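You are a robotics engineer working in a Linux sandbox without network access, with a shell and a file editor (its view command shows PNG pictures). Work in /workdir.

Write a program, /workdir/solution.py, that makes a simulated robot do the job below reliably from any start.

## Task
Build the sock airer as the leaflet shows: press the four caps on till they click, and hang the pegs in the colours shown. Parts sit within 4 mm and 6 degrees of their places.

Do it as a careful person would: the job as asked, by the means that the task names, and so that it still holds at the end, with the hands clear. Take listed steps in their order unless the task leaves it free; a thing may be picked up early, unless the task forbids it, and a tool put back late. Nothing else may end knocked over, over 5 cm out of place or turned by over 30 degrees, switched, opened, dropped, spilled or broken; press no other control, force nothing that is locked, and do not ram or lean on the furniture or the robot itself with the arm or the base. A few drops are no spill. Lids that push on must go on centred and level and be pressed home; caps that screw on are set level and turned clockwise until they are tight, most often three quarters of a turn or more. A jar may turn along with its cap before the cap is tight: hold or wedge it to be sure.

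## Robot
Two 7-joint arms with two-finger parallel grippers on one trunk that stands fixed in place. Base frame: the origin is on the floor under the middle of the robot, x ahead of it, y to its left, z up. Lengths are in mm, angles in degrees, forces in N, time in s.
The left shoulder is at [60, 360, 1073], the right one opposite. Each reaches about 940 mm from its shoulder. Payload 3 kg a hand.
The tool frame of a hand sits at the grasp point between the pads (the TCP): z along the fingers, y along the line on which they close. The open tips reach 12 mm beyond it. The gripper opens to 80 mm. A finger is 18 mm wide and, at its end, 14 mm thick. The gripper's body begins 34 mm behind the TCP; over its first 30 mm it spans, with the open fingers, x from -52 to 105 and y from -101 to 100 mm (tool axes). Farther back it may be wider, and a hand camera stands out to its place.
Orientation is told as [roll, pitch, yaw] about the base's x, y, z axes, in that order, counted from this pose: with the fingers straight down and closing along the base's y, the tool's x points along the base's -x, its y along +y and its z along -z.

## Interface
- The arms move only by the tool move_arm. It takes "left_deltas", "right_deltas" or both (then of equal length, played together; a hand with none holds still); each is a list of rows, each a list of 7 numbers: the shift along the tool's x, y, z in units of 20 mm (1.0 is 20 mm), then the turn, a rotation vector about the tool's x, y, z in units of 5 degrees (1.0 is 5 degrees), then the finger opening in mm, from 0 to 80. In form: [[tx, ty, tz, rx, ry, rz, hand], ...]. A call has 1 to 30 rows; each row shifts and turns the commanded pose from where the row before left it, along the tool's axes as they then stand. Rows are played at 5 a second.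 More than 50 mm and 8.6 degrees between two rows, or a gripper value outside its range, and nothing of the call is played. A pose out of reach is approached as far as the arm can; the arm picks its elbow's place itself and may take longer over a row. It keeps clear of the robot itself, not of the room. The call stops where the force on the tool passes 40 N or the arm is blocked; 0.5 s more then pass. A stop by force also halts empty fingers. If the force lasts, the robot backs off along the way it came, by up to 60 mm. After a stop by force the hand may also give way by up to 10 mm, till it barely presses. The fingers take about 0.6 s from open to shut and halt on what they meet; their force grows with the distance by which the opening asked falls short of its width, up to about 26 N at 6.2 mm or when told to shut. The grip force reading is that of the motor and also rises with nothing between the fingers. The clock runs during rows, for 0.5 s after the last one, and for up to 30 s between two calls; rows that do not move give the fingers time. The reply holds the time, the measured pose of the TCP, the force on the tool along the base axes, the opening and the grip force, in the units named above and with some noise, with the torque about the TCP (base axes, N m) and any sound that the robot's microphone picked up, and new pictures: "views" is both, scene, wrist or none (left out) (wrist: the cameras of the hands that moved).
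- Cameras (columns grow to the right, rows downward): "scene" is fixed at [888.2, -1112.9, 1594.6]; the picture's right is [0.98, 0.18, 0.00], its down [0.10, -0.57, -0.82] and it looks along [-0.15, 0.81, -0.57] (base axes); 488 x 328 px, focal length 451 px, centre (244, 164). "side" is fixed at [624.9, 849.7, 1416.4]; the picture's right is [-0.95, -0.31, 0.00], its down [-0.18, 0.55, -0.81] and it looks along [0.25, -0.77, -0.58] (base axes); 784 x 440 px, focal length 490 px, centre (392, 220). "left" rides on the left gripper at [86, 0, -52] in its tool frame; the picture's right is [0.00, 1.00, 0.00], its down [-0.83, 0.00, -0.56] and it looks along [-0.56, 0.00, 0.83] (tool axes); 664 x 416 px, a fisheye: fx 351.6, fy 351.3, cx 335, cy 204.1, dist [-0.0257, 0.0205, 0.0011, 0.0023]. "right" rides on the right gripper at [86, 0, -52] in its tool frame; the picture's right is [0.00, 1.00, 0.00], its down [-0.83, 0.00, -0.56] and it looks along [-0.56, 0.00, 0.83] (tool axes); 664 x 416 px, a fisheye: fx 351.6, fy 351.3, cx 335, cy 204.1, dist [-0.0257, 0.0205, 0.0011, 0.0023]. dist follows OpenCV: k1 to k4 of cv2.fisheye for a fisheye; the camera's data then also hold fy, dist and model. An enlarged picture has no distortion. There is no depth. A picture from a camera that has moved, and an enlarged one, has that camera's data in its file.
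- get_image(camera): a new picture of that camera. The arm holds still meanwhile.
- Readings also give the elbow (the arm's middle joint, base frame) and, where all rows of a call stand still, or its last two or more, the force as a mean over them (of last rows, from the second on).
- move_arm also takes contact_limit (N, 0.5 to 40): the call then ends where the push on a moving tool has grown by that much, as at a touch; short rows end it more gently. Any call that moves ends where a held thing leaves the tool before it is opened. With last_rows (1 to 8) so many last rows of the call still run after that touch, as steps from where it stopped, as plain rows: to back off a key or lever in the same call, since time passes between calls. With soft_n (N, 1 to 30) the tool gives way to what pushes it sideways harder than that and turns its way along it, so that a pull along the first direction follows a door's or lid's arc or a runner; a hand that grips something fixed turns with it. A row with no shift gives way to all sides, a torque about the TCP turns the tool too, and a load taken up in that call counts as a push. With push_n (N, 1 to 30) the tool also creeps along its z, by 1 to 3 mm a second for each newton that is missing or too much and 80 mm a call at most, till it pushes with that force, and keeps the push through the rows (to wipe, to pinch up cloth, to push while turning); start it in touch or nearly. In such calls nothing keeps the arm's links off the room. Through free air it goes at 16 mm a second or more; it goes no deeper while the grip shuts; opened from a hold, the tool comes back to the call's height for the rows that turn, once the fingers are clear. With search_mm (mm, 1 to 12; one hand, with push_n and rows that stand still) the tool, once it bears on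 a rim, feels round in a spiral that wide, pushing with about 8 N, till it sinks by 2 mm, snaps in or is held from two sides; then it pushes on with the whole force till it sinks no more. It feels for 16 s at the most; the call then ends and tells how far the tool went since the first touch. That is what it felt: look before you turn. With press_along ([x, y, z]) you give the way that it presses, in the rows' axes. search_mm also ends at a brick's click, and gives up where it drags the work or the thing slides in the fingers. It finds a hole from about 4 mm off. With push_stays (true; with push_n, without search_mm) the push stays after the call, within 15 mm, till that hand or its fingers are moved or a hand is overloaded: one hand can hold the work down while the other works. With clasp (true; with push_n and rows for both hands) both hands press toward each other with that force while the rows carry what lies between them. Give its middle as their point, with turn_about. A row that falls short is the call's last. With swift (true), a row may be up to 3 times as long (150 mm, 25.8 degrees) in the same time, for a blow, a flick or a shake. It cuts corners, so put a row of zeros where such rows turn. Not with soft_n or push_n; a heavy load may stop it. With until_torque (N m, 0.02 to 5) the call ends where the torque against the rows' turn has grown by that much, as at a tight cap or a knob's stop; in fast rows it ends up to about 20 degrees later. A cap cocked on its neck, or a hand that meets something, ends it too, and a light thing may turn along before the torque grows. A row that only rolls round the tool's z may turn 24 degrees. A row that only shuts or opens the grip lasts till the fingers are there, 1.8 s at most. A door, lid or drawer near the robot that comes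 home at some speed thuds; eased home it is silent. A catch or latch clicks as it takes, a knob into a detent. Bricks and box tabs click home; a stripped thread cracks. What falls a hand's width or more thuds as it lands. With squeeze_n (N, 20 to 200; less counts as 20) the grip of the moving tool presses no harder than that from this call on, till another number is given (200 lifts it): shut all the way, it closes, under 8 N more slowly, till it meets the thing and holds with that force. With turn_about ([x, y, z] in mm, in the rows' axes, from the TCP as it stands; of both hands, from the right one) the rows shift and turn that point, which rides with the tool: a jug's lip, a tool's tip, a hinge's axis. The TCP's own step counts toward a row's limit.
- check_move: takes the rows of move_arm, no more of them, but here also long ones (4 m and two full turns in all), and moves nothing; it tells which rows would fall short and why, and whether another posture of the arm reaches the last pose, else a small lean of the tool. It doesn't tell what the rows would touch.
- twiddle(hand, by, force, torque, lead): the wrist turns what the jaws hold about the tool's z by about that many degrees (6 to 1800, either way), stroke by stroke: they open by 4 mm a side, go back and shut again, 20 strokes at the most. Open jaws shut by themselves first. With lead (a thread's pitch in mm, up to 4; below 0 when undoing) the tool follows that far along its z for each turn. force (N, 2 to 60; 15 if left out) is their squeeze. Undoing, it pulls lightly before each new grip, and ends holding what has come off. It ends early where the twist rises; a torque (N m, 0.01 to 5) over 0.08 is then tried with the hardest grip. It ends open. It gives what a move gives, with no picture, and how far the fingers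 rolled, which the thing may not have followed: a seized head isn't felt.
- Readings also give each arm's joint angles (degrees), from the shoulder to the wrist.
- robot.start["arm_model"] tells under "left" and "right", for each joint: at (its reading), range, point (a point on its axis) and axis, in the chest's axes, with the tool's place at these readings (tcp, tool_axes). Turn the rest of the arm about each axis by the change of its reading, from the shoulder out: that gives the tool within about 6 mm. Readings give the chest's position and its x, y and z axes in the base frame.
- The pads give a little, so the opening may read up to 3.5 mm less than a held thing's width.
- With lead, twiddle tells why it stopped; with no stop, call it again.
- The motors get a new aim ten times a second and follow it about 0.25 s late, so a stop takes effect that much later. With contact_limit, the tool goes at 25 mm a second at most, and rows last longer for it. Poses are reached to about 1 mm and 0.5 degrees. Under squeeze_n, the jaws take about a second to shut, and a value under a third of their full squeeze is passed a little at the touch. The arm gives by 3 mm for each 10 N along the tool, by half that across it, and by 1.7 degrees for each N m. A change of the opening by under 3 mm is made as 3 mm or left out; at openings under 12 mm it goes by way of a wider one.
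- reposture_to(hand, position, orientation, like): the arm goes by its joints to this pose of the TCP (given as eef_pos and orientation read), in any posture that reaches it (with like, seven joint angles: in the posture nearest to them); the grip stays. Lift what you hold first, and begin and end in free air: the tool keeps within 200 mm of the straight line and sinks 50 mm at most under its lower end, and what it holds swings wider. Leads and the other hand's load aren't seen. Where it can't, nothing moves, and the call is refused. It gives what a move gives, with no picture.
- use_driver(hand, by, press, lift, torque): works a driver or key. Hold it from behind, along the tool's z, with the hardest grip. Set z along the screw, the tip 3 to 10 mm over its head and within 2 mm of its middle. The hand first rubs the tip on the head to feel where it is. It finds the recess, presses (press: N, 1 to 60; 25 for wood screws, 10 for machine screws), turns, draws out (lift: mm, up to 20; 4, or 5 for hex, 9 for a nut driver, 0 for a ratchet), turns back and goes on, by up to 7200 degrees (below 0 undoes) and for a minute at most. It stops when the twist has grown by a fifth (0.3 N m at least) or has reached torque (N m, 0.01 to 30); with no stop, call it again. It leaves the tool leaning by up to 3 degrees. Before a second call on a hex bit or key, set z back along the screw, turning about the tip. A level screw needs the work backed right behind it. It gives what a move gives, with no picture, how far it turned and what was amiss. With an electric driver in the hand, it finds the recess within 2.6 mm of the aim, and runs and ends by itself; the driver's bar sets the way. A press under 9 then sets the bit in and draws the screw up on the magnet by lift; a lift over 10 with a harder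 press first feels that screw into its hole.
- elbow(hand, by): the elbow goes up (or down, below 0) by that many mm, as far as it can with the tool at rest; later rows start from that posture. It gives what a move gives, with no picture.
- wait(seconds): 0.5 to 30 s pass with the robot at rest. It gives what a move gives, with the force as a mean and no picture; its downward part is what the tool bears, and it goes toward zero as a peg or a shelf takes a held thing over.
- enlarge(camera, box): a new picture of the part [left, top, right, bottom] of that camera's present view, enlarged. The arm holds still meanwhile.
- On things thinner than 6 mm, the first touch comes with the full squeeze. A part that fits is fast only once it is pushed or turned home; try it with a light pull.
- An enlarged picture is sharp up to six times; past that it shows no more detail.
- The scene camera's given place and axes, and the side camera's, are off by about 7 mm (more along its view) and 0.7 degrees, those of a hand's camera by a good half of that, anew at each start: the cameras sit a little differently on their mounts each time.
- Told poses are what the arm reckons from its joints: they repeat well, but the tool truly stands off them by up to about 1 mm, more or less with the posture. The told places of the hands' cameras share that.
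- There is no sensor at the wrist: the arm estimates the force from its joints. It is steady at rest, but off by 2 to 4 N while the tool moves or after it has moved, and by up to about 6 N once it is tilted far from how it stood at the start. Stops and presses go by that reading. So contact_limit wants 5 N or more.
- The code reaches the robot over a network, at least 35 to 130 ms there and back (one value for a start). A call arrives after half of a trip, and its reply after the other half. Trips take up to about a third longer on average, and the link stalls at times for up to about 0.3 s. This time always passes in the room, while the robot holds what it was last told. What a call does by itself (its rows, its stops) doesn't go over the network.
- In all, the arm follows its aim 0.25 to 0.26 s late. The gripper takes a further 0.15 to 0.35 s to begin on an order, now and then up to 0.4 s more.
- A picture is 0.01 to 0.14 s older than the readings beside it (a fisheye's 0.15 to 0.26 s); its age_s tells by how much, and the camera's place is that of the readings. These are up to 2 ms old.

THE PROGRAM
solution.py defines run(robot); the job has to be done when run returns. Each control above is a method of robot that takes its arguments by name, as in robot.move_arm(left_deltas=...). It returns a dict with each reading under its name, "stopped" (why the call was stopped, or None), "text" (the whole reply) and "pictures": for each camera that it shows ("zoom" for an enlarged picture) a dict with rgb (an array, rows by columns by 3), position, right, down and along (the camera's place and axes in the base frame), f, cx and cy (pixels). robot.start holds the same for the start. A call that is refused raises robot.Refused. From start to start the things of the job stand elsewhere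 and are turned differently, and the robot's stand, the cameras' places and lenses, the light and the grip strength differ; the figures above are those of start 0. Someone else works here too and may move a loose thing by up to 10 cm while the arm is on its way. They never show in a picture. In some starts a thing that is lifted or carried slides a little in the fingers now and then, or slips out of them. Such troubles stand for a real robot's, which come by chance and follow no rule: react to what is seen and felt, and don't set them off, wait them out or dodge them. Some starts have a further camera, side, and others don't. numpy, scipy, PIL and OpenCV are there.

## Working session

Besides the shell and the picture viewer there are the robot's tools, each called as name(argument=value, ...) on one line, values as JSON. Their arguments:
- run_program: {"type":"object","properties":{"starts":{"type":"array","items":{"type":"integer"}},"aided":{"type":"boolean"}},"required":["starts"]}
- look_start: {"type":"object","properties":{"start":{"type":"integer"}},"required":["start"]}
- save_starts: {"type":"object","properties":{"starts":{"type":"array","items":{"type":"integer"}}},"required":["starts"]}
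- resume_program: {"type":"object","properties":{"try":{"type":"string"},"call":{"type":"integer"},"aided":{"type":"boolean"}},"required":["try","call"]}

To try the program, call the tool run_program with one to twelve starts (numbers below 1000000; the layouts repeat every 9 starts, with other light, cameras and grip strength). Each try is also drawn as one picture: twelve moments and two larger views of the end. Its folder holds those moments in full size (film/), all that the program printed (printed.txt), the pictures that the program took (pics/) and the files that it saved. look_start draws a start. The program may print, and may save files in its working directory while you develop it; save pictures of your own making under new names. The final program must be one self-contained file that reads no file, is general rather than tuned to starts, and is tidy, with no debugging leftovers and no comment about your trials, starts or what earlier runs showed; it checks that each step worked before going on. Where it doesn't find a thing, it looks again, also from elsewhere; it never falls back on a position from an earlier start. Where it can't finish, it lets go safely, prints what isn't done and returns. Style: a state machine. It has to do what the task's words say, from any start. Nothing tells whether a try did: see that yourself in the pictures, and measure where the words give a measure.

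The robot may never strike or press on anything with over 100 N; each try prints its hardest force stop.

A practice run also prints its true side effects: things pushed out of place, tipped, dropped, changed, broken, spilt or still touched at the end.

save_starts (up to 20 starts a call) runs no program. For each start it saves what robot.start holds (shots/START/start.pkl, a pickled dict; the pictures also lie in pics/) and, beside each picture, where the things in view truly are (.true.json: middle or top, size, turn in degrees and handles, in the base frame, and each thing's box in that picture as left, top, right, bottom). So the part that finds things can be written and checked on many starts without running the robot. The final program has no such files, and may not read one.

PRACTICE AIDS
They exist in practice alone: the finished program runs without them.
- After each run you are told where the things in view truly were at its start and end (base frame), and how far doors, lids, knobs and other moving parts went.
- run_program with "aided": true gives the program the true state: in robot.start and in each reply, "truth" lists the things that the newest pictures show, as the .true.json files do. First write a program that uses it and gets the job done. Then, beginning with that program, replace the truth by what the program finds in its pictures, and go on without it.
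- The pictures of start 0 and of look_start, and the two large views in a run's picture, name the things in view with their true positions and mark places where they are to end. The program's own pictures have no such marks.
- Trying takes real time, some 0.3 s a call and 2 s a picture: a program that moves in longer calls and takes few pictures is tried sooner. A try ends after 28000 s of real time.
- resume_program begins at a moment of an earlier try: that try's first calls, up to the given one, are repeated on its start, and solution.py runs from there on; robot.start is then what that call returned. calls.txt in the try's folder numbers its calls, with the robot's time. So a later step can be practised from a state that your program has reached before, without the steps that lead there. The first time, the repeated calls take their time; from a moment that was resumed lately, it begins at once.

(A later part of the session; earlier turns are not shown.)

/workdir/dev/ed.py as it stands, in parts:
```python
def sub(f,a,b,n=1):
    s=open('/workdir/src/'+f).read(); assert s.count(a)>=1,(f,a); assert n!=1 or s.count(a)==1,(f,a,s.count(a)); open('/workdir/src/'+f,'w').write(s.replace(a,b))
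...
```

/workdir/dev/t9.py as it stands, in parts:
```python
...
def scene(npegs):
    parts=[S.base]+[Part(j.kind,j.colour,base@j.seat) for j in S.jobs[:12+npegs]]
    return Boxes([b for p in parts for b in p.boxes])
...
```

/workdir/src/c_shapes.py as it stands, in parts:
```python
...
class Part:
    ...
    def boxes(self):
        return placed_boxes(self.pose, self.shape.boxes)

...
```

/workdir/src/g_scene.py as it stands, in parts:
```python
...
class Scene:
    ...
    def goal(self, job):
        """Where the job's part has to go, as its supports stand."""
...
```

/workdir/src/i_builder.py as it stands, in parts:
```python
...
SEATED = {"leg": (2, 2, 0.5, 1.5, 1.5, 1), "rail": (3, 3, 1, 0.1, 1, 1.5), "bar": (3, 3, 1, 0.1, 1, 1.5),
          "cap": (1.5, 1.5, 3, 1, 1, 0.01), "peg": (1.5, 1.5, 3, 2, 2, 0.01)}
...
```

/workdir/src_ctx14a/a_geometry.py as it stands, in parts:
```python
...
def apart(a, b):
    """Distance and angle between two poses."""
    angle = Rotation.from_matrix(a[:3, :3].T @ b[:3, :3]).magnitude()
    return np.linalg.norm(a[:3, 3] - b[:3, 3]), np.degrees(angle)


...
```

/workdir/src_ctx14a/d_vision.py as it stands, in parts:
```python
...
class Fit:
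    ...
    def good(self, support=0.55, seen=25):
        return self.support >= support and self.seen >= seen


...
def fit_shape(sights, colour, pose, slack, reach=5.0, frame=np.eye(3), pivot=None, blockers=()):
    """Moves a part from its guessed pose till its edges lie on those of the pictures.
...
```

```bash
cd /workdir; cat src/i_builder.py
```

```text
# --------------------------------------------------------------------------
# The state machine
# --------------------------------------------------------------------------

LOOKOUTS = ((630, 310, 1030, 15), (660, 180, 1060, -15))
ASIDE = ((0, 0), (40, -150), (40, 150), (90, 40))
SEATED = {"leg": (2, 2, 0.5, 1.5, 1.5, 1), "rail": (3, 3, 1, 0.1, 1, 1.5), "bar": (3, 3, 1, 0.1, 1, 1.5),
          "cap": (1.5, 1.5, 3, 1, 1, 0.01), "peg": (1.5, 1.5, 3, 2, 2, 0.01)}
PLAY = {"leg": (4, 4, 0.01, 1, 1, 1), "rail": (4, 4, 0.01, 0.01, 0.01, 2), "bar": (4, 4, 0.01, 0.01, 0.01, 2)}
CROSSWISE = (0.01, 4, 0.01, 0.01, 0.01, 2)      # for a bar none of whose holes show
HOPS = (0, 2.5, -2.5, 5, -5)      # tries at a seat, along the line of sight, where the camera is least sure
MOST_VIEWS = 11
MOST_SETBACKS = 12       # in a row, with no part fitted in between
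MOST_DETOURS = 24        # likewise: moves of parts or of the base that fit nothing


class State(Enum):
    LOOK_ROUND = auto()
    READ_LEAFLET = auto()
    TAKE_STOCK = auto()
    LOOK_CLOSER = auto()
    CHOOSE = auto()
    BRING_HOME = auto()
    MOVE_BASE = auto()
    RETRIEVE = auto()
    MAKE_ROOM = auto()
    NUDGE = auto()
    FISH = auto()
    SIGHT_SEAT = auto()
    REACH = auto()
    GRASP = auto()
    LAY_DOWN = auto()
    ALIGN = auto()
    INSERT = auto()
    PRESS = auto()
    RELEASE = auto()
    VERIFY = auto()
    TAMP = auto()
    RECOVER = auto()
    GIVE_UP = auto()
    INSPECT = auto()
    FINISH = auto()
    DONE = auto()


class Builder:
    """Each state is the method of the same name, which gives the next state."""

    def __init__(self, robot):
        self.robot = robot
        self.arms = [Arm(robot, "right"), Arm(robot, "left")]
        self.scene = Scene()
        self.planner, self.hauler = Planner(self.scene, self.arms), Hauler(self.scene, self.arms)
        self.views, self.stale = [], True
        self.transfer = self.haul = self.stray = self.catch = self.failed = None
        self.setbacks = self.detours = self.searches = self.tries = 0

    def run(self, state=State.LOOK_ROUND):
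        while state is not State.DONE:
            try:
                state = getattr(self, state.name.lower())()
            except (Trouble, self.robot.Refused) as trouble:
                print(f"Setback in {state.name}: {trouble}")
                self.setbacks, self.failed = self.setbacks + 1, state
                state = State.RECOVER if self.setbacks < MOST_SETBACKS else State.GIVE_UP

    def drive(self, arm, target, opening=None, onward=()):
        """Takes a hand to the target, in a posture that also suits the poses it is to go on to."""
        way = paced([arm.pose, *self.planner.route(arm, target)], 15, 3)
        stop, swivel = self.planner.swivel_on(arm, way, list(onward))
        if swivel:
            arm.go(*way[:stop + 1], rest=1)
            arm.swivel(swivel)
        arm.go(*way[stop:], rest=2, opening=opening)

    def travel(self, arm, target, opening=None, onward=()):
        for other in self.arms:
            if other is not arm:
                self.park(other)
        self.drive(arm, target, opening, onward)

    def park(self, arm):
        if not arm.parked:
            self.drive(arm, arm.parking)

    def go_to_lookout(self, arm, lookout, opening):
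        (x, y, z, lean), (dx, dy) = lookout, ASIDE[self.searches % len(ASIDE)]
        self.travel(arm, pose_of((x + dx, arm.side * (y + dy), z), hand_axes(0, lean)), opening)

    # ---- finding out how things stand

    def look_round(self):
        self.views = self.views if self.searches else []
        for arm in self.arms:
            self.go_to_lookout(arm, LOOKOUTS[0], 80)
            if not arm.calibrated:
                arm.calibrate()
            down = arm.look()
            arm.table_tone = down.table_tone = commonest_tone(down)
            self.go_to_lookout(arm, LOOKOUTS[1], 80)
            self.views += [down, arm.look()]
        return State.TAKE_STOCK if self.scene.jobs else State.READ_LEAFLET

    def read_leaflet(self):
        for arm, view in zip(self.arms[::-1], self.views[::-2]):
            for window in plan_windows(view):
                self.go_to_lookout(arm, LOOKOUTS[1], 80)
                colours = read_plan(arm.enlarge(window))
                if colours:
                    print("Pegs from left to right:", colours)
                    self.scene.jobs = leaflet_jobs(colours)
                    return State.TAKE_STOCK
        self.searches += 1
        raise Trouble("the leaflet's plan is not to be seen")

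    def take_stock(self):
        self.searches += 1
        self.views = self.views[-MOST_VIEWS:]
        missing = self.scene.take_stock(self.views)
        if missing:
            print("Not seen yet:", ", ".join(f"{colour} {kind}" for kind, colour in missing))
        has_clue = self.scene.clue is not None
        if self.searches == 1 and (has_clue or missing and self.scene.fitted):
            return State.LOOK_CLOSER
        if missing and self.searches < len(ASIDE) and not any(part.askew for part in self.scene.loose):
            return State.LOOK_CLOSER if has_clue and self.searches % 2 else State.LOOK_ROUND
        self.stale, self.searches = False, 0
        return State.CHOOSE

    def look_closer(self):
        """Looks from three sides at where a missing part seems to be, or else into the tray."""
        point = self.scene.base.centre if self.scene.clue is None else self.scene.clue
        for yaws in ((60, 90, 120), (-30, 0, 30), (-60, -90, -120)):
            self.views.append(self.look_at(point, 230, self.arms, None, yaws))
        return State.TAKE_STOCK

    def choose(self):
        if self.stale:
            return State.LOOK_ROUND
        scene, planner, job = self.scene, self.planner, self.scene.next_job
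        if job is None:
            return State.INSPECT
        self.detours += 1
        if self.detours > MOST_DETOURS + self.setbacks:
            return State.GIVE_UP
        if job.part:
            return self.tamp_again(job)
        astray = not (scene.fitted and self.failed is State.BRING_HOME) and self.hauler.way_home()
        if not scene.fitted:
            if astray:
                return State.BRING_HOME
            self.transfer = planner.laying_aside(planner.caps_shut_in())
            if self.transfer:
                return State.REACH
        parts = [part for part in scene.parts_for(job) if not part.askew]
        fallen = [part for part in scene.loose if part.askew and (self.setbacks < 6 or part.is_like(job) and not parts)]
        if fallen:
            self.stray = max(fallen, key=lambda part: part.centre[2])
            return State.RETRIEVE
        if not parts:
            self.setbacks += 3       # each search for it has been thorough
            raise Trouble(f"there is no part for the {job.name}")
        with scene.airer_at(SITE if astray else scene.base.pose):
            self.transfer = planner.direct(job, parts) or planner.relay(job, parts)
        if not self.transfer:
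            self.stray = parts[self.setbacks % len(parts)]
            return State.RETRIEVE
        if astray:
            return State.BRING_HOME
        return State.SIGHT_SEAT if self.transfer.job and self.transfer.hides_seat else State.REACH

    # ---- moving the base

    def bring_home(self):
        way = self.hauler.way_home()
        in_the_way = self.hauler.parts_in(way)
        if not in_the_way:
            return self.haul_toward(way[0])
        self.transfer, self.stray = self.planner.laying_aside(in_the_way, self.hauler.sweep(way)), in_the_way[0]
        return State.REACH if self.transfer else State.RETRIEVE

    def haul_toward(self, site):
        self.haul = self.hauler.haul(site)
        if not self.haul:
            raise Trouble("no hand can move the base")
        return State.MOVE_BASE

    def find_base(self, view, reach, pivot=None):
        base = self.scene.base
        fit = fit_shape([(view, base.shape)], base.colour, base.pose, FLAT, reach, pivot=pivot,
                        blockers=self.scene.boxes(base))
        if not fit.good(0.45):
            raise Trouble("the base is not where it was")
        self.scene.move_base(fit.pose)

    def move_base(self):
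        haul, base, bare = self.haul, self.scene.base, not self.scene.fitted
        arm = haul.arm
        self.travel(arm, raised(base.pose @ haul.clear, 80), haul.opening, [base.pose @ haul.clear])
        if bare:
            self.find_base(arm.look(), 7)
        arm.go(raised(base.pose @ haul.clear, 25))
        if arm.feel(base.pose @ haul.clear)["stopped"]:
            raise Trouble("the fingers met something over the base")
        if haul.shuts:
            arm.grip(0)
        way = [slid(base.pose, haul.site, share) @ haul.bearing for share in np.linspace(0, 1, 31)]
        stopped = arm.follow(way, step=10, turning=4)["stopped"]
        reached = arm.pose @ inverse(haul.bearing)
        self.scene.move_base(flat_pose(*reached[:2, 3], TABLE, heading(reached[:3, 0])))
        if haul.shuts:
            arm.grip(haul.opening)
        arm.go(*(raised(base.pose @ haul.clear, by) for by in (5, 80)), step=16, rest=2)
        if stopped:
            raise Trouble("the base does not slide")
        if not bare:
            return State.LOOK_ROUND
        self.find_base(arm.look(), 16)
        return State.CHOOSE

    # ---- getting at a part that has fallen on something, or lies out of reach

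    def retrieve(self):
        keep_out = self.hauler.sweep(self.hauler.way_home())
        has_outline = not (self.stray.kind == "cap" and self.scene.rides(self.stray))
        self.transfer = self.planner.laying_aside([self.stray] * has_outline, keep_out)
        if self.transfer:
            return State.REACH
        catch = self.catch = Angler(self.scene, self.stray).catch(self.arms)
        if catch:
            (tool,), (held,), opening = catch.touch.tools, catch.touch.outcomes, catch.touch.opening
            self.transfer = self.planner.landing(catch.arm, catch.part, tool, held, opening, keep_out)
        return State.FISH if self.transfer else State.MAKE_ROOM

    def make_room(self):
        """Takes away a peg that is in the hand's way, or nudges the part, or moves the airer."""
        scene, part = self.scene, self.stray
        pegs = scene.pegs_round(part)
        blocked = pegs and Angler(scene, part, pegs).catch(self.arms)
        if not blocked:
            self.catch = Nudger(scene, part).catch(self.arms)
            if self.catch:
                return State.NUDGE
            blocked = pegs and Nudger(scene, part, pegs).catch(self.arms)
        if blocked:
            return self.take_away(min(pegs, key=blocked.room_from))
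        way = way_to_free(part, self.hauler, Angler) or way_to_free(part, self.hauler, Nudger) or self.hauler.way_home()
        if not way:
            self.planner.failed_picks.clear()
            raise Trouble(f"no hand can fetch the {part.colour} {part.kind}")
        return self.haul_toward(way[0])

    def take_away(self, peg):
        if peg in self.scene.fitted:
            self.scene.unhang(peg)
        self.transfer = self.planner.laying_aside([peg], self.hauler.sweep(self.hauler.way_home()))
        if not self.transfer:
            raise Trouble(f"the {peg.colour} peg is in the way")
        return State.REACH

    def wriggle_in(self):
        arm, way_in = self.catch.arm, self.catch.way_out[:0:-1]
        self.travel(arm, way_in[0], self.catch.touch.opening, self.catch.way_out[::-1])
        return arm.thread(way_in, 10)

    def wriggle_out(self):
        arm = self.catch.arm
        if not any(arm.thread(self.catch.way_out, limit) for limit in (10, 20, 30)):
            raise Trouble(f"the {arm.name} hand is hemmed in")

    def nudge(self):
        arm, touch = self.catch.arm, self.catch.touch
        if self.wriggle_in():
            if touch.presses:
                arm.feel(raised(arm.pose, -3 * DRAG_GAP), 5, step=2)
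            start = raised(arm.pose, -1.5 * touch.presses)
            arm.follow([start, shifted(start, touch.strokes[0])], step=5, contact_limit=20 if touch.presses else 10)
        self.wriggle_out()
        self.scene.forget(self.catch.part)
        self.stale = True
        return State.CHOOSE

    def fish(self):
        arm, part = self.catch.arm, self.catch.part
        if self.wriggle_in():
            arm.grip(0)
            if 7 < arm.opening < part.shape.width + 8:
                self.take_hold()
            else:
                arm.grip(self.catch.touch.opening)
        self.wriggle_out()
        if not arm.load:
            raise Trouble(f"the fingers missed the {part.kind}")
        part.askew = True
        return self.carry()

    # ---- fetching a part

    def find_fitted(self, job, view, pivot, slack=None):
        """Sees where a part that is already on really stands, round that point."""
        scene, part = self.scene, job.part
        fit = fit_shape([(view, part.shape)], part.colour, part.pose, slack or PLAY[part.kind], 6, part.pose[:3, :3],
                        pivot, scene.boxes(part))
        if not fit.good(0.45):
            scene.doubt(job)
            raise Trouble(f"the {job.name} is not where it was")
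        if part.kind != "leg" and np.linalg.norm(place(fit.pose, part.shape.core) - part.core, axis=1).max() > 6:
            scene.move_base(fit.pose @ inverse(part.pose) @ scene.base.pose)       # the whole airer has been pushed
            self.stale = True
        part.pose, job.doubted = fit.pose, False

    def look_at(self, point, distance, arms, part, yaws=range(0, 360, 30)):
        arm, tool = self.planner.viewpoint(point, distance, arms, self.scene.boxes(part), yaws)
        self.travel(arm, tool)
        return arm.look()

    def sight_seat(self):
        """Looks at the seat while the hand is still empty."""
        job, arms = self.transfer.job, [self.transfer.arm]
        if job.kind == "leg":
            mouth = place(self.scene.goal(job), SINK["leg"] * UP)
            self.find_base(self.look_at(mouth, 150, arms, self.scene.base), 6, mouth)
        for support in job.on:
            pin = self.scene.pin(job, support.part)
            self.find_fitted(support, self.look_at(pin, 150, arms, support.part), pin)
        return State.REACH

    def reach(self):
        transfer, scene = self.transfer, self.scene
        arm, part = transfer.arm, transfer.part
        self.travel(arm, transfer.pick @ BACKED_OFF, transfer.first_opening, [transfer.pick])
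        view = arm.look()
        fit = refit_closely(part, view, scene.boxes(part))
        if not fit.good(0.5 if self.setbacks or part.askew else 0.7):
            raise Trouble(f"the {part.kind} is not where it was")
        shift, angle = apart(part.pose, fit.pose)
        part.pose = fit.pose
        if shift > 12 or angle > 15:
            return State.CHOOSE
        fingers = place(transfer.pick, finger_balls(transfer.first_opening)[:, :3])
        for other in scene.loose:
            if other is not part and Boxes(other.boxes).distance(fingers).min() < 10:
                fit = refit(other, view, 4, scene.boxes(other))
                other.pose = fit.pose if fit.good(0.7, 60) else other.pose
        transfer.first_opening = self.planner.roomiest_opening(transfer)
        return State.GRASP

    def grasp(self):
        transfer = self.transfer
        arm, part = transfer.arm, transfer.part
        for aside in (0, 1.3, -1.3):
            pick = transfer.pick @ pose_of(aside * Y)
            arm.go(pick @ pose_of(-25 * UP), step=14, rest=2, opening=transfer.first_opening)
            arm.settle(pick @ pose_of(-25 * UP))
            stopped = arm.feel(pick)["stopped"]
            if not stopped:
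                arm.settle(pick)
                break
            if "blocked" in stopped:
                raise Trouble(f"the {arm.name} arm met something on its way to the {part.kind}")
            if part.askew and apart(arm.pose, pick)[0] < 4:
                break
        else:
            raise Trouble(f"the fingers met something beside the {part.kind}")
        arm.grip(0)
        if not (arm.holds(transfer.grasp.width or part.shape.width) or part.is_slat and arm.holds(SLAT)):
            raise Trouble(f"the fingers missed the {part.kind}")
        self.take_hold(aside)
        eased = self.planner.easing(part) @ arm.pose
        arm.go(eased, raised(eased, self.planner.lift_for(part) or LIFT[part.kind]), step=14)
        return self.carry()

    def take_hold(self, aside=0.0):
        transfer = self.transfer
        arm, part = transfer.arm, transfer.part
        self.planner.failed_picks.clear()
        part.pose = part.pose @ transfer.first_twist
        if part.is_slat and arm.holds(SLAT):
            part.pose, part.askew = part.pose @ pose_of(axes=turn(X, 90)), True
        transfer.origin = part.pose
        arm.load, arm.hold, arm.span = part, pose_of(aside * Y) @ inverse(arm.pose) @ part.pose, arm.opening

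    def carry(self):
        arm, self.tries = self.transfer.arm, 0
        if arm.load.is_slat and arm.holds(SLAT):
            raise Trouble(f"the {arm.load.kind} stands on its edge")
        return State.ALIGN if self.transfer.job else State.LAY_DOWN

    def lay_down(self):
        transfer = self.transfer
        arm, part = transfer.arm, transfer.part
        down = transfer.spot @ transfer.last_twist @ inverse(arm.hold)
        self.travel(arm, raised(down, LIFT[part.kind]), onward=[down, down @ BACKED_OFF])
        arm.feel(raised(down, -0.5))
        arrived = apart(arm.pose, down)[0] < 3
        self.let_go(arm, transfer.last_opening)
        may_roll = part.kind in ("cap", "peg") and transfer.spot[2, 2] < 0.9
        self.stale |= part.askew or may_roll or not arrived
        part.pose, part.askew = transfer.spot, False
        return State.CHOOSE

    def let_go(self, arm, opening):
        arm.load = None
        arm.grip(opening)
        arm.go(arm.pose @ BACKED_OFF, step=14, rest=2)

    # ---- fitting it

    def seat_pose(self, height=0.0):
        """The tool's pose with the held part that high above its seat."""
        transfer = self.transfer
        return raised(self.scene.goal(transfer.job) @ transfer.last_twist @ inverse(transfer.arm.hold), height)

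    def find_support(self, view):
        job, base = self.transfer.job, self.scene.base
        seat = self.scene.goal(job)[:3, 3]
        if job.kind == "leg":
            # This view is too flat to tell how far off the socket is, so it counts sideways only.
            before, side = base.pose, self.transfer.arm.pose[:3, 1]
            self.find_base(view, 6, seat)
            self.scene.move_base(shifted(before, side * (side @ (self.scene.goal(job)[:3, 3] - seat))))
        elif job.kind in ("cap", "peg"):
            bar, slack = job.on[0], CROSSWISE if self.transfer.hides_seat else None
            self.find_fitted(bar, view, self.scene.pin(job, bar.part), slack)

    def align(self):
        arm, part = self.transfer.arm, self.transfer.part
        hover = SINK[part.kind] + HOVER
        self.travel(arm, self.seat_pose(hover), onward=[self.seat_pose(), self.seat_pose() @ BACKED_OFF])
        for leeway in (1, 1.5, 2.5):
            view = arm.look()
            arm.find_load(view, self.scene.boxes(part))
            self.find_support(view)
            shift, angle = apart(arm.pose, self.seat_pose(hover))
            if shift < 2.5 * leeway and angle < 2 * leeway:
                return State.INSERT
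            off_middle = abs(inverse(arm.hold)[0, 3]) > 45
            if off_middle or (shift > 15 or angle > 10) and not self.planner.can_work_at(arm, self.seat_pose(), hover):
                raise Trouble(f"the {part.kind} has slid too far in the fingers")
            arm.go(self.seat_pose(hover), step=8, rest=2)
        raise Trouble(f"the {part.kind} cannot be lined up")

    def insert(self):
        arm, part = self.transfer.arm, self.transfer.part
        seat = shifted(self.seat_pose(), HOPS[self.tries] * np.cross(arm.pose[:3, 1], UP))
        mouth = raised(seat, SINK[part.kind] + 5)
        arm.clicked = False
        arm.go(mouth, step=8)
        arm.settle(mouth)
        for limit in (10,) if part.kind == "peg" else (12, 12, 16):     # a peg swings in the fingers if it is forced
            arm.feel(raised(seat, -1), limit, step=3)
            short = arm.pose[2, 3] - seat[2, 3]
            if short < (6 if part.kind == "cap" else 2.5):
                return State.PRESS if part.kind == "cap" else State.RELEASE
            seat[:2, 3] = arm.pose[:2, 3]       # a chamfer may have led the part aside
        self.tries += 1
        arm.go(raised(seat, SINK[part.kind] + HOVER), step=8, rest=2)
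        if self.tries == len(HOPS):
            raise Trouble(f"the {part.kind} does not go in")
        return State.ALIGN

    def press(self):
        self.transfer.arm.press((13, 22))
        return State.RELEASE

    def release(self):
        transfer = self.transfer
        self.scene.forget(transfer.part)
        transfer.job.part, transfer.job.clicked = transfer.part, transfer.arm.clicked
        transfer.part.pose = self.scene.goal(transfer.job)
        self.let_go(transfer.arm, transfer.last_opening)
        return State.VERIFY

    def is_seated(self, job, view):
        part, goal = job.part, self.scene.goal(job)
        fit = fit_shape([(view, part.shape)], part.colour, goal, SEATED[part.kind], 5, goal[:3, :3],
                        blockers=self.scene.boxes(part))
        offset = (fit.pose - goal)[:3, 3] * (1, 1, 0.6)      # heights are less well seen from above
        return fit.good(0.45, 12) and np.linalg.norm(offset) < 5 and apart(fit.pose, goal)[1] < 4

    def confirm(self, job, view):
        """Checks that the job's part is in its place: in this view or, in doubt, from above."""
        part = job.part
        if not self.is_seated(job, view):
            top = place(part.pose, part.shape.corners[:, 2].max() * UP)
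            if not self.is_seated(job, self.look_at(top, max(130, part.shape.corners[:, 0].max() * 1.5), self.arms, part)):
                job.part, job.done = None, False
                raise Trouble(f"the {job.name} is not in its place")

    def verify(self):
        job, arm = self.transfer.job, self.transfer.arm
        self.confirm(job, arm.look())
        if job.kind == "cap" and not job.clicked:
            return State.TAMP
        job.done, self.setbacks, self.detours = True, 0, 0
        print("Fitted the", job.name)
        return State.CHOOSE

    def tamp(self):
        """Presses on a cap with the tips of the shut fingers."""
        arm, job, cap = self.transfer.arm, self.transfer.job, self.transfer.part
        arm.clicked = False
        if apart(arm.pose, self.seat_pose() @ BACKED_OFF)[0] > 10:
            self.travel(arm, self.seat_pose() @ BACKED_OFF)
        axes = arm.pose[:3, :3]
        edge = (FINGER_HALF * np.clip(-axes[2, 0] / 0.05, -1, 1), 0, TIP)
        touch = pose_of(place(cap.pose, CAP_HEIGHT * UP), axes) @ pose_of(np.negative(edge))
        arm.grip(0)
        arm.go(raised(touch, 10), step=10)
        arm.settle(raised(touch, 8))
        arm.press((20, 30))
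        arm.go(raised(touch, 10), step=10)
        arm.go(self.seat_pose() @ BACKED_OFF, step=14, rest=4, opening=self.transfer.last_opening)
        job.clicked |= arm.clicked
        if not job.clicked:
            job.part = None
            raise Trouble("the cap does not click")
        return State.VERIFY

    def tamp_again(self, job):
        self.transfer = self.planner.direct(job, [job.part])
        if not self.transfer:
            raise Trouble(f"no hand can get at the {job.name}")
        self.transfer.arm.hold = inverse(self.transfer.grasp.pose)
        return State.TAMP

    # ---- setbacks, and the end

    def recover(self):
        transfer = self.transfer
        if transfer and transfer.arm.load:
            arm = transfer.arm
            hover = SINK[arm.load.kind] + HOVER
            at_seat = transfer.job and apart(arm.pose, self.seat_pose())[0] < hover + 10
            if not arm.still_holds():
                if at_seat:
                    return State.RELEASE
            elif transfer.layings < 3:
                if at_seat:
                    arm.follow([raised(arm.pose, self.seat_pose(hover + 30)[2, 3] - arm.pose[2, 3])], step=8)
                self.stale, self.transfer = True, self.way_back(transfer)
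                return State.LAY_DOWN
        elif self.failed in (State.REACH, State.GRASP):
            self.planner.failed_picks.append(transfer.pick)
        self.stale = True
        for arm in self.arms:
            self.get_clear(arm)
        if transfer:
            self.scene.forget(transfer.part)
        self.transfer = None
        return State.CHOOSE

    def way_back(self, transfer):
        """A part that sits as it was grasped goes back where it was; any other goes to a free spot."""
        arm, part = transfer.arm, transfer.part
        back = replace(transfer, spot=transfer.origin, last_twist=np.eye(4), last_opening=transfer.first_opening)
        shift, angle = apart(inverse(arm.hold), transfer.grasp.pose)
        if part.askew or self.failed in (State.INSERT, State.LAY_DOWN) or shift > 4 or angle > 8:
            keep_out = self.hauler.sweep(self.hauler.way_home())
            back = self.planner.landing(arm, part, arm.pose, part.pose, arm.opening + 14, keep_out) or back
        return replace(back, job=None, origin=transfer.origin, layings=transfer.layings + 1)

    def get_clear(self, arm):
        """Sets down what the hand still holds, and draws it back from whatever it is close to."""
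        if arm.load and arm.still_holds():
            arm.follow([raised(arm.pose, TABLE - arm.load.skin[:, 2].min())], contact_limit=6, step=5)
        arm.load = None
        if arm.asked == 0:
            arm.grip(arm.opening + 12)
        if hand_room(arm.pose, arm.opening, Boxes(self.scene.boxes())) < 10:
            arm.follow([arm.pose @ BACKED_OFF], step=14)

    def give_up(self):
        """The other caps and pegs can still go on if one of them cannot; all else ends the job."""
        job = self.scene.next_job
        if not job or job.kind not in ("cap", "peg"):
            return State.FINISH
        print("Giving up on the", job.name)
        job.given_up, self.setbacks, self.detours = True, 0, 0
        return State.RECOVER

    def inspect(self):
        """Looks the finished airer over, and closely at any part that seems amiss."""
        scene = self.scene
        if any(arm.popped for arm in self.arms):
            print("A cap may have come loose.")
            for arm in self.arms:
                arm.popped = False
            for job in scene.jobs:
                job.done &= job.kind != "cap"
            return State.CHOOSE
        arm, tool = self.planner.viewpoint(place(scene.base.pose, 200 * UP), 230, self.arms, [], (0, 180))
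        self.travel(arm, tool, 80)
        view = arm.look()
        for job in scene.jobs:
            if job.done and job.kind in ("cap", "peg"):
                self.confirm(job, view)
        return State.FINISH

    def finish(self):
        for step, arm in itertools.product((self.get_clear, self.park), self.arms):
            try:
                step(arm)
            except (Trouble, self.robot.Refused) as trouble:
                print("While clearing the hands:", trouble)
        undone = [job.name for job in self.scene.jobs if not job.done] if self.scene.jobs else ["whole airer"]
        print("Not done: " + ", ".join(undone) if undone else "The airer is built.")
        return State.DONE


def run(robot):
    Builder(robot).run()
```

```bash
cd /workdir; cat src/g_scene.py; cat /tmp/sb_new.txt | head -30; echo; head -30 /tmp/sb_old.txt
```

```text
# --------------------------------------------------------------------------
# What is known about the table, and the leaflet's steps
# --------------------------------------------------------------------------

SURE, LIKELY = 0.7, 0.52     # the marks at which a part is taken at once, and at which it is taken at all
CAP_SHADING = 2.45


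@dataclass(eq=False)
class Job:
    """One part to be fitted."""
    name: str
    kind: str
    colour: str
    seat: np.ndarray     # where the part belongs, in the base's frame
    on: tuple = ()       # the jobs whose parts carry this one
    part: Part = None    # the part, once it is on
    clicked: bool = False
    done: bool = False
    doubted: bool = False
    given_up: bool = False


def leaflet_jobs(peg_colours):
    """The leaflet's steps in order; peg_colours gives each bar's colours from left to right."""
    level = TRAY_FLOOR + LEG_SHOULDER
    legs = {(row, side): Job(f"{row} {side} leg", "leg", "white", pose_of((x, y, TRAY_FLOOR)))
            for side, y in SIDES.items() for row, x in ROWS.items()}
    rails = {side: Job(f"{side} rail", "rail", "grey", pose_of((0, y, level + SLAT / 2)),
                       (legs["far", side], legs["near", side])) for side, y in SIDES.items()}
    bars = {row: Job(f"{row} bar", "bar", "wood", flat_pose(x, 0, level + 1.5 * SLAT, 90),
                     (rails["left"], rails["right"])) for row, x in ROWS.items()}
    caps = [Job(f"{row} {side} cap", "cap", "teal", pose_of((x, SIDES[side], level + 2 * SLAT)), (bars[row],))
            for row, x in ROWS.items() for side in ("left", "right")]
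    pegs = [Job(f"{colour} peg {k + 1} of the {row} bar", "peg", colour,
                pose_of((x, y, level + 2 * SLAT - PEG_NECK)), (bars[row],))
            for row, x in ROWS.items() for k, (y, colour) in enumerate(zip(PEG_HOLES, peg_colours[row]))]
    return [*legs.values(), *rails.values(), *bars.values(), *caps, *pegs]


class Scene:
    def __init__(self):
        self.base = None
        self.loose, self.jobs = [], []
        self.block, self.backdrop = [], []
        self.clue = None                      # where a missing part seems to be
        self.ground = np.zeros(MAP_SIZE)      # how far each cell is from the table's edge or the leaflet

    @property
    def next_job(self):
        return next((job for job in self.jobs if not (job.done or job.given_up)), None)

    @property
    def fitted(self):
        return [job.part for job in self.jobs if job.part]

    @property
    def airer(self):
        return [self.base] + self.fitted if self.base else []

    def boxes(self, *without):
        """All that stands on the table."""
        parts = [part for part in self.airer + self.loose if part not in without]
        return self.block + self.backdrop + [item for part in parts for item in part.boxes]

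    def parts_for(self, job):
        return [part for part in self.loose if part.is_like(job)]

    def job_for(self, part):
        return next(job for job in self.jobs if part.is_like(job) and not job.part)

    def pegs_round(self, part):
        """The pegs that may be in the hand's way to a fallen part: those on the bars, or those in the block."""
        if self.rides(part):
            return [peg for peg in self.fitted if peg.kind == "peg"]
        return [peg for peg in self.loose if peg.in_block and peg is not part]

    def unhang(self, peg):
        """Counts a hung peg among the fallen parts, so that it is laid aside."""
        job = next(job for job in self.jobs if job.part is peg)
        job.part, job.done, peg.askew = None, False, True
        self.loose.append(peg)

    def doubt(self, job):
        """A part that is missed once is sought at its place on the base; missed again, it has to be fitted anew."""
        job.part.pose = self.base.pose @ job.seat
        if job.doubted and not any(other.part for other in self.jobs if job in other.on and other.kind == "cap"):
            job.part, job.done = None, False
            for other in self.jobs:
                if not all(support.part for support in other.on):
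                    other.part, other.done = None, False
        job.doubted = not job.doubted

    def move_base(self, pose):
        change = pose @ inverse(self.base.pose)
        for part in self.airer + list(filter(self.rides, self.loose)):
            part.pose = change @ part.pose

    @contextmanager
    def airer_at(self, site):
        """Supposes for a moment that the airer stands there."""
        before = [(part, part.pose) for part in self.airer + self.loose]
        self.move_base(site)
        try:
            yield
        finally:
            for part, pose in before:
                part.pose = pose

    def goal(self, job):
        """Where the job's part has to go, as its supports stand."""
        pose = self.base.pose @ job.seat
        if not job.on or not all(support.part for support in job.on):
            return pose
        if len(job.on) == 1:
            bar = job.on[0].part.pose
            level = flat_pose(*bar[:2, 3], self.goal(job.on[0])[2, 3], heading(bar[:3, 0]))
            return level @ inverse(job.on[0].seat) @ job.seat
        pins = np.array([self.pin(job, support.part) for support in job.on])
        return flat_pose(*pins.mean(0)[:2], pose[2, 3], heading(pins[0] - pins[1]))

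    def pin(self, job, part):
        """Where the job's part meets this leg, rail or bar."""
        if part.kind == "leg":
            return place(part.pose, (LEG_LENGTH - 15) * UP)
        if part.kind == "bar":
            return np.r_[self.goal(job)[:2, 3], part.centre[2] + SLAT / 2]
        holes = place(part.pose, grid((SOCKET_X, -SOCKET_X), (0,), (SLAT / 2,)))
        return min(holes, key=lambda hole: np.linalg.norm(hole - place(self.base.pose, job.seat[:3, 3])))

    def find_base(self, views):
        table = TableMap(views, [item for part in self.fitted for item in part.boxes])
        found = table.find("base", "teal", 0, np.eye(4))
        if self.base:
            again = Part("base", "teal", self.base.pose)
            found.append((again, table.examine(again)))
        base, mark = max(found, key=lambda item: item[1], default=(None, 0))
        if mark < 0.4:
            raise Trouble("the base is not to be seen")
        yaw, before = heading(base.pose[:3, 0]), heading(self.base.pose[:3, 0]) if self.fitted else 0
        base.pose = flat_pose(*base.pose[:3, 3], before + wrapped(yaw - before, 180))
        self.base = self.base or base
        self.move_base(base.pose)

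    def take_stock(self, views):
        """Finds the base and the loose parts anew; gives the kinds of those that are missing."""
        self.find_base(views)
        table = TableMap(views, [item for part in self.airer for item in part.boxes])
        known, self.loose, self.clue = self.loose, [], None
        found = [item for (kind, colour), count in self.missing().items()
                 for item in table.find(kind, colour, count, RESTING[kind][0])]
        for part, mark in sorted(found, key=lambda item: -item[1]):
            if mark > SURE and self.missing()[part.kind, part.colour] and self.has_room_for(part):
                self.loose.append(part)
        self.locate_block()
        self.backdrop = []
        self.ground, self.backdrop = TableMap(views, widened(self.boxes(), 3)).ground()
        self.loose = [part for part in self.loose if self.is_on_table(part)]
        for kind, colour in sorted(self.missing().elements(), key=lambda item: item[0] == "cap"):
            table = TableMap(views, [item for part in self.airer + self.loose for item in part.boxes])
            found += [item for resting in RESTING[kind][1:] for item in table.find(kind, colour, 0, resting)]
            self.seek(table, Part(kind, colour, np.eye(4), askew=True), [part for part, mark in found if mark > 0.45], known)
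        self.locate_block()
        return list(self.missing().elements())

    def missing(self):
        wanted = Counter((job.kind, job.colour) for job in self.jobs if not (job.part or job.given_up))
        return wanted - Counter((part.kind, part.colour) for part in self.loose)

    def is_on_table(self, part):
        return self.ground[cells_of(part.centre)] > 0

    def has_room_for(self, part):
        return all(overlap(part, other) < (0.3 if part.askew or other.askew else 0.05) for other in self.loose + self.airer)

    def is_in_tray(self, part):
        return np.all(np.abs(place(inverse(self.base.pose), part.core)[:, :2]) < TRAY_HALF, axis=1).any()

    def rides(self, part):
        return part.askew and self.is_in_tray(part)

    def could_rest(self, part):
        if part.askew:
            gap = min(Boxes(self.boxes()).distance(part.skin).min(), part.skin[:, 2].min() - TABLE)
            plausible = gap < 10 and (part.off_level > 5 or self.is_in_tray(part))
        else:
            plausible = part.in_block or Boxes(self.block).distance(part.centre) > 0
        return plausible and self.has_room_for(part) and self.is_on_table(part)

    def seek(self, table, wanted, doubtful, known):
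        """Looks for a part that is not plainly in view: it may have fallen on something, or be hidden."""
        alike = [item for part in self.loose + self.airer for item in part.boxes
                 if likeness(np.array(COLOURS[part.colour]), wanted.colour) > 0.3]
        points = table.cloud(wanted.colour, self.backdrop + widened(alike, 3))
        known = [part for part in known if part.is_like(wanted) and self.has_room_for(part)
                 and table.share_of("table", part.core) < 0.45]
        guesses = [replace(part) for part in doubtful + known if part.is_like(wanted)
                   and all(overlap(part, other) < 0.6 for other in self.loose)]
        poses = table.free_guesses(wanted.kind, points) + [part.pose for part in guesses if not part.askew]
        guesses += [replace(wanted, pose=pose) for pose in poses]
        marked = [(part, table.examine_in_space(part, FREE if part.askew else FLAT) - 0.05 * part.askew
                   + 0.08 * any(part.in_block and overlap(part, other) > 0.8 for other in known)) for part in guesses]
        marked += self.in_tray(table, wanted, [part for part, mark in marked if mark > 0.3])
        if wanted.kind not in ("cap", "peg"):       # it may lie close against others of its colour
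            rest = TableMap(table.views, table.blockers + widened(alike, 3))
            found = rest.find(wanted.kind, wanted.colour, 0, RESTING[wanted.kind][0])
            marked += [(part, mark - 0.1) for part, mark in found]
        marked = [(part, mark) for part, mark in marked if self.could_rest(part)]
        part, _ = max(marked + [(part, LIKELY) for part in known + [None]], key=lambda item: item[1])
        if part:
            self.loose.append(part)
        if part and part.askew:
            self.clue = part.centre
        elif not part and len(points) >= 5:
            self.clue = np.median(points, axis=0)

    def in_tray(self, table, wanted, guesses):
        """Marked poses of a part on the tray's floor. A cap has the tray's colour, and shows only by its shading."""
        floor = TABLE + TRAY_FLOOR
        if wanted.kind == "cap":
            rims, sockets = self.base.boxes[1:5], self.base.boxes[5:]
            spot, shading = table.shadiest_spot(self.base, widened(rims + self.boxes(self.base), 2) + widened(sockets, 8))
            return [(replace(wanted, pose=pose_of((*spot[:2], floor))), LIKELY + (shading - CAP_SHADING) / 10)]
        parts = [replace(wanted, pose=toppled(part.kind, part.pose, floor))
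                 for part in guesses if self.rides(part) and part.centre[2] < floor + 30]
        return [(part, table.examine_in_space(part, FLAT)) for part in parts]

    def forget(self, part):
        self.loose = [other for other in self.loose if other is not part]

    def locate_block(self):
        pegs = [part for part in self.loose if part.in_block]
        feet = np.array([peg.pose[:3, 3] for peg in pegs])
        if pegs and Boxes(self.block).distance(feet).max() > 0:
            self.block = block_round(pegs)

030_300 561 v4 13s p0.85  clue [peg* [  23 -167   17] e1 m0.88]
030_300 568 v7 15s p0.87  clue [peg* [  22 -170   15] e3 m0.95]
030_300 583 v4 8s p0.88  clue [peg* [  21 -167   16] e2 m0.88]
030_300 590 v7 11s p0.88  clue [peg* [  22 -170   15] e3 m0.95]
030_300 605 v4 8s p0.87  clue [peg* [  22 -167   16] e1 m0.88]
030_300 612 v7 12s p0.87  clue [peg* [  22 -170   15] e3 m0.96]
030_303 82 v4 14s b0.71 c0.79 l0.84 p0.74 r0.90  
030_303 477 v4 10s p0.72  clue [peg* [33 77 14] e1 m0.83]
030_303 484 v7 10s p0.76  clue [peg* [34 77 14] e1 m0.83]
030_303 502 v4 13s p0.73  clue [peg* [29 73 14] e1 m0.90]
030_303 508 v7 14s p0.73  clue [peg* [33 77 14] e1 m0.90]
030_303 520 v4 9s p0.71  clue [peg* [33 74 14] e1 m0.88]
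030_306 267 v4 45s b0.62 c0.82 p0.77 r0.89  clue [rail* [ 35 -65  19] e1 m0.89]
030_306 273 v7 49s b0.62 c0.86 p0.77 r0.93  clue [rail* [ 35 -65  18] e1 m0.97]
030_306 553 v4 11s p0.81  clue [peg* [119 -23  17] e283 m0.81]
030_306 560 v7 19s p0.83  clue [peg* [119 -27  16] e283 m0.83]
030_306 576 v4 13s p0.74  clue [peg* [110 -43  18] e388 m0.74]
030_306 582 v7 16s p0.82  clue [peg* [112 -44  15] e389 m0.87]
030_308 138 v4 29s b0.60 c0.81 l0.84 p0.75 r0.91  clue [leg* [ -2 226  17] e1 m0.84]
030_308 144 v7 45s b0.60 c0.81 l0.85 p0.75 r0.92  clue [leg* [ -2 222  14] e4 m0.94]
030_308 504 v4 10s p0.70  clue [peg* [ 96 -50  25] e4 m0.71]
030_308 511 v7 13s p0.70  clue [peg* [ 98 -53  26] e-1 m0.80]
030_308 520 v4 10s p0.75  clue [peg* [ 96 -54  25] e3 m0.77]
030_308 527 v7 16s p0.72  clue [peg* [100 -53  24] e1 m0.82]

030_300 561 v4 10s p0.85  clue [peg* [  23 -167   17] e1 m0.88]
030_300 568 v7 15s p0.87  clue [peg* [  22 -170   15] e3 m0.95]
030_300 583 v4 9s p0.88  clue [peg* [  21 -167   16] e2 m0.88]
030_300 590 v7 13s p0.88  clue [peg* [  22 -170   15] e3 m0.95]
030_300 605 v4 10s p0.87  clue [peg* [  22 -167   16] e1 m0.88]
030_300 612 v7 14s p0.87  clue [peg* [  22 -170   15] e3 m0.96]
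030_303 82 v4 14s b0.71 c0.79 l0.84 p0.60 r0.90  
030_303 477 v4 13s p0.69  clue [peg* [33 77 14] e1 m0.83]
030_303 484 v7 12s p0.76  clue [peg* [34 77 14] e1 m0.83]
030_303 502 v4 13s p0.70  clue [peg* [29 73 14] e1 m0.90]
030_303 508 v7 13s p0.66  clue [peg* [33 77 14] e1 m0.90] [peg* [ 141 -239  103] e62 m0.66]
030_303 520 v4 9s p0.71  clue [peg* [33 74 14] e1 m0.88]
030_306 267 v4 26s b0.62 c0.82 p0.77 r0.89  clue [rail* [ 35 -65  19] e1 m0.89]
030_306 273 v7 38s b0.62 c0.86 p0.77 r0.93  clue [rail* [ 35 -65  18] e1 m0.97]
030_306 553 v4 7s p0.81  clue [peg* [119 -23  17] e283 m0.81]
030_306 560 v7 14s p0.83  clue [peg* [119 -27  16] e283 m0.83]
030_306 576 v4 12s p0.74  clue [peg* [110 -43  18] e388 m0.74]
030_306 582 v7 13s p0.82  clue [peg* [112 -44  15] e389 m0.87]
030_308 138 v4 32s b0.60 c0.81 l0.84 p0.75 r0.91  clue [leg* [ -2 226  17] e1 m0.84]
030_308 144 v7 38s b0.60 c0.81 l0.85 p0.75 r0.92  clue [leg* [ -2 222  14] e4 m0.94]
030_308 504 v4 11s p0.70  clue [peg* [ 96 -50  25] e4 m0.71]
030_308 511 v7 14s p0.70  clue [peg* [ 98 -53  26] e-1 m0.80]
030_308 520 v4 11s p0.75  clue [peg* [ 96 -54  25] e3 m0.77]
030_308 527 v7 15s p0.72  clue [peg* [100 -53  24] e1 m0.82]
030_311 20 v4 12s b0.82 c0.76 l0.83 p0.74 r0.91  clue [peg* [ -77 -395   55] e21 m0.74]
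033_400 135 v4 31s b0.65 c0.81 l0.84 p0.78 r0.92  clue [leg* [ -62 -166   35] e2 m0.96]
033_400 141 v7 48s b0.64 c0.87 l0.84 p0.76 r0.92  clue [leg* [ -66 -165   35] e2 m0.97]
033_400 620 v4 7s p0.77 MISS [('cap', 'teal')] 
033_400 627 v7 10s p0.86 MISS [('cap', 'teal')] 
033_400 636 v11 17s p0.86 MISS [('cap', 'teal')] 
```

```bash
cd /workdir/dev; cat > /tmp/e.py <<'EOF'
from ed import *
sub('i_builder.py','''        part, goal = job.part, self.scene.goal(job)
        fit = fit_shape([(view, part.shape)], part.colour, goal, SEATED[part.kind], 5, goal[:3, :3],
                        blockers=self.scene.boxes(part))
        offset = (fit.pose - goal)[:3, 3] * (1, 1, 0.6)      # heights are less well seen from above
        return fit.good(0.45, 12) and np.linalg.norm(offset) < 5 and apart(fit.pose, goal)[1] < 4
''','''        part, goal = job.part, self.scene.goal(job)
        reach, leeway = (7, 9) if part.kind in ("cap", "peg") else (5, 5)      # these have no place close by to rest
        fit = fit_shape([(view, part.shape)], part.colour, goal, SEATED[part.kind], reach, goal[:3, :3],
                        blockers=self.scene.boxes(part))
        offset = (fit.pose - goal)[:3, 3] * (1, 1, 0.6)      # heights are less well seen from above
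        return fit.good(0.45, 12) and np.linalg.norm(offset) < leeway and apart(fit.pose, goal)[1] < 4
''')
EOF
PYTHONPATH=.:$PYTHONPATH python3 /tmp/e.py; cat mk.py; cat t64.py | head -60
```

```text
"""mk.py STOP_AFTER STOP_SETBACKS [run call STATE]"""
import sys,ld,base64,glob
s=ld.source()+'\n\n'+open('/workdir/dev/dbg.py').read()
s+='\nSTOP_AFTER, STOP_SETBACKS = %s, %s\n'%tuple(sys.argv[1:3])
if len(sys.argv)>3:
    f=glob.glob('/workdir/runs/%s/s%04d.pkl'%(sys.argv[3].replace('_','_start'),int(sys.argv[4])))[0]
    s+='RESUME = (%s, %r, %r)\n'%(sys.argv[4],base64.b64encode(open(f,'rb').read()),sys.argv[5])
import os
s+=os.environ.get('X','')+'\n'
open('/workdir/solution.py','w').write(s)
"""is_seated with a displaced model"""
from st import *
import collections
np.set_printoptions(precision=1,suppress=True)
rng=np.random.default_rng(0); cnt=collections.Counter(); tot=collections.Counter()
for r in sys.argv[1:]:
    F=[f for f in fits(r) if f['state'] in('inspect','verify') and f['kind'] in('cap','peg')]
    for f in F:
        v=view(r,f['n']); P,s,n=f['fit']; truly=s>.45 and n>12 and np.linalg.norm((P-f['pose'])[:2,3])<8 and abs((P-f['pose'])[2,3])<8
        if truly and f['state']=='verify' and rng.random()<.7: continue
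        for off in (0,6):
            d=off*direction(rng.uniform(0,360)); goal=shifted(f['pose'],d)
            for reach in (5,7):
                g=fit_shape([(v,SHAPES[f['kind']])],f['colour'],goal,f['slack'],reach,goal[:3,:3],blockers=[(shifted(p,d),h) for p,h in f['blockers']])
                o=np.linalg.norm((g.pose-goal)[:3,3]*(1,1,.6))
                for tol in (5,9):
                    key=(f['state'],truly,off,reach,tol); tot[key]+=1
                    ok=g.good(.45,12) and o<tol and apart(g.pose,goal)[1]<4; cnt[key]+=ok
                    if ok and not truly and reach==7 and tol==9: print('neg passes',r,f['n'],f['kind'],'was %.2f/%d'%(s,n),(P-f['pose'])[:3,3],'now %.2f/%d'%(g.support,g.seen),(g.pose-goal)[:3,3])
for k in sorted(tot): print(k,cnt[k],tot[k])
```

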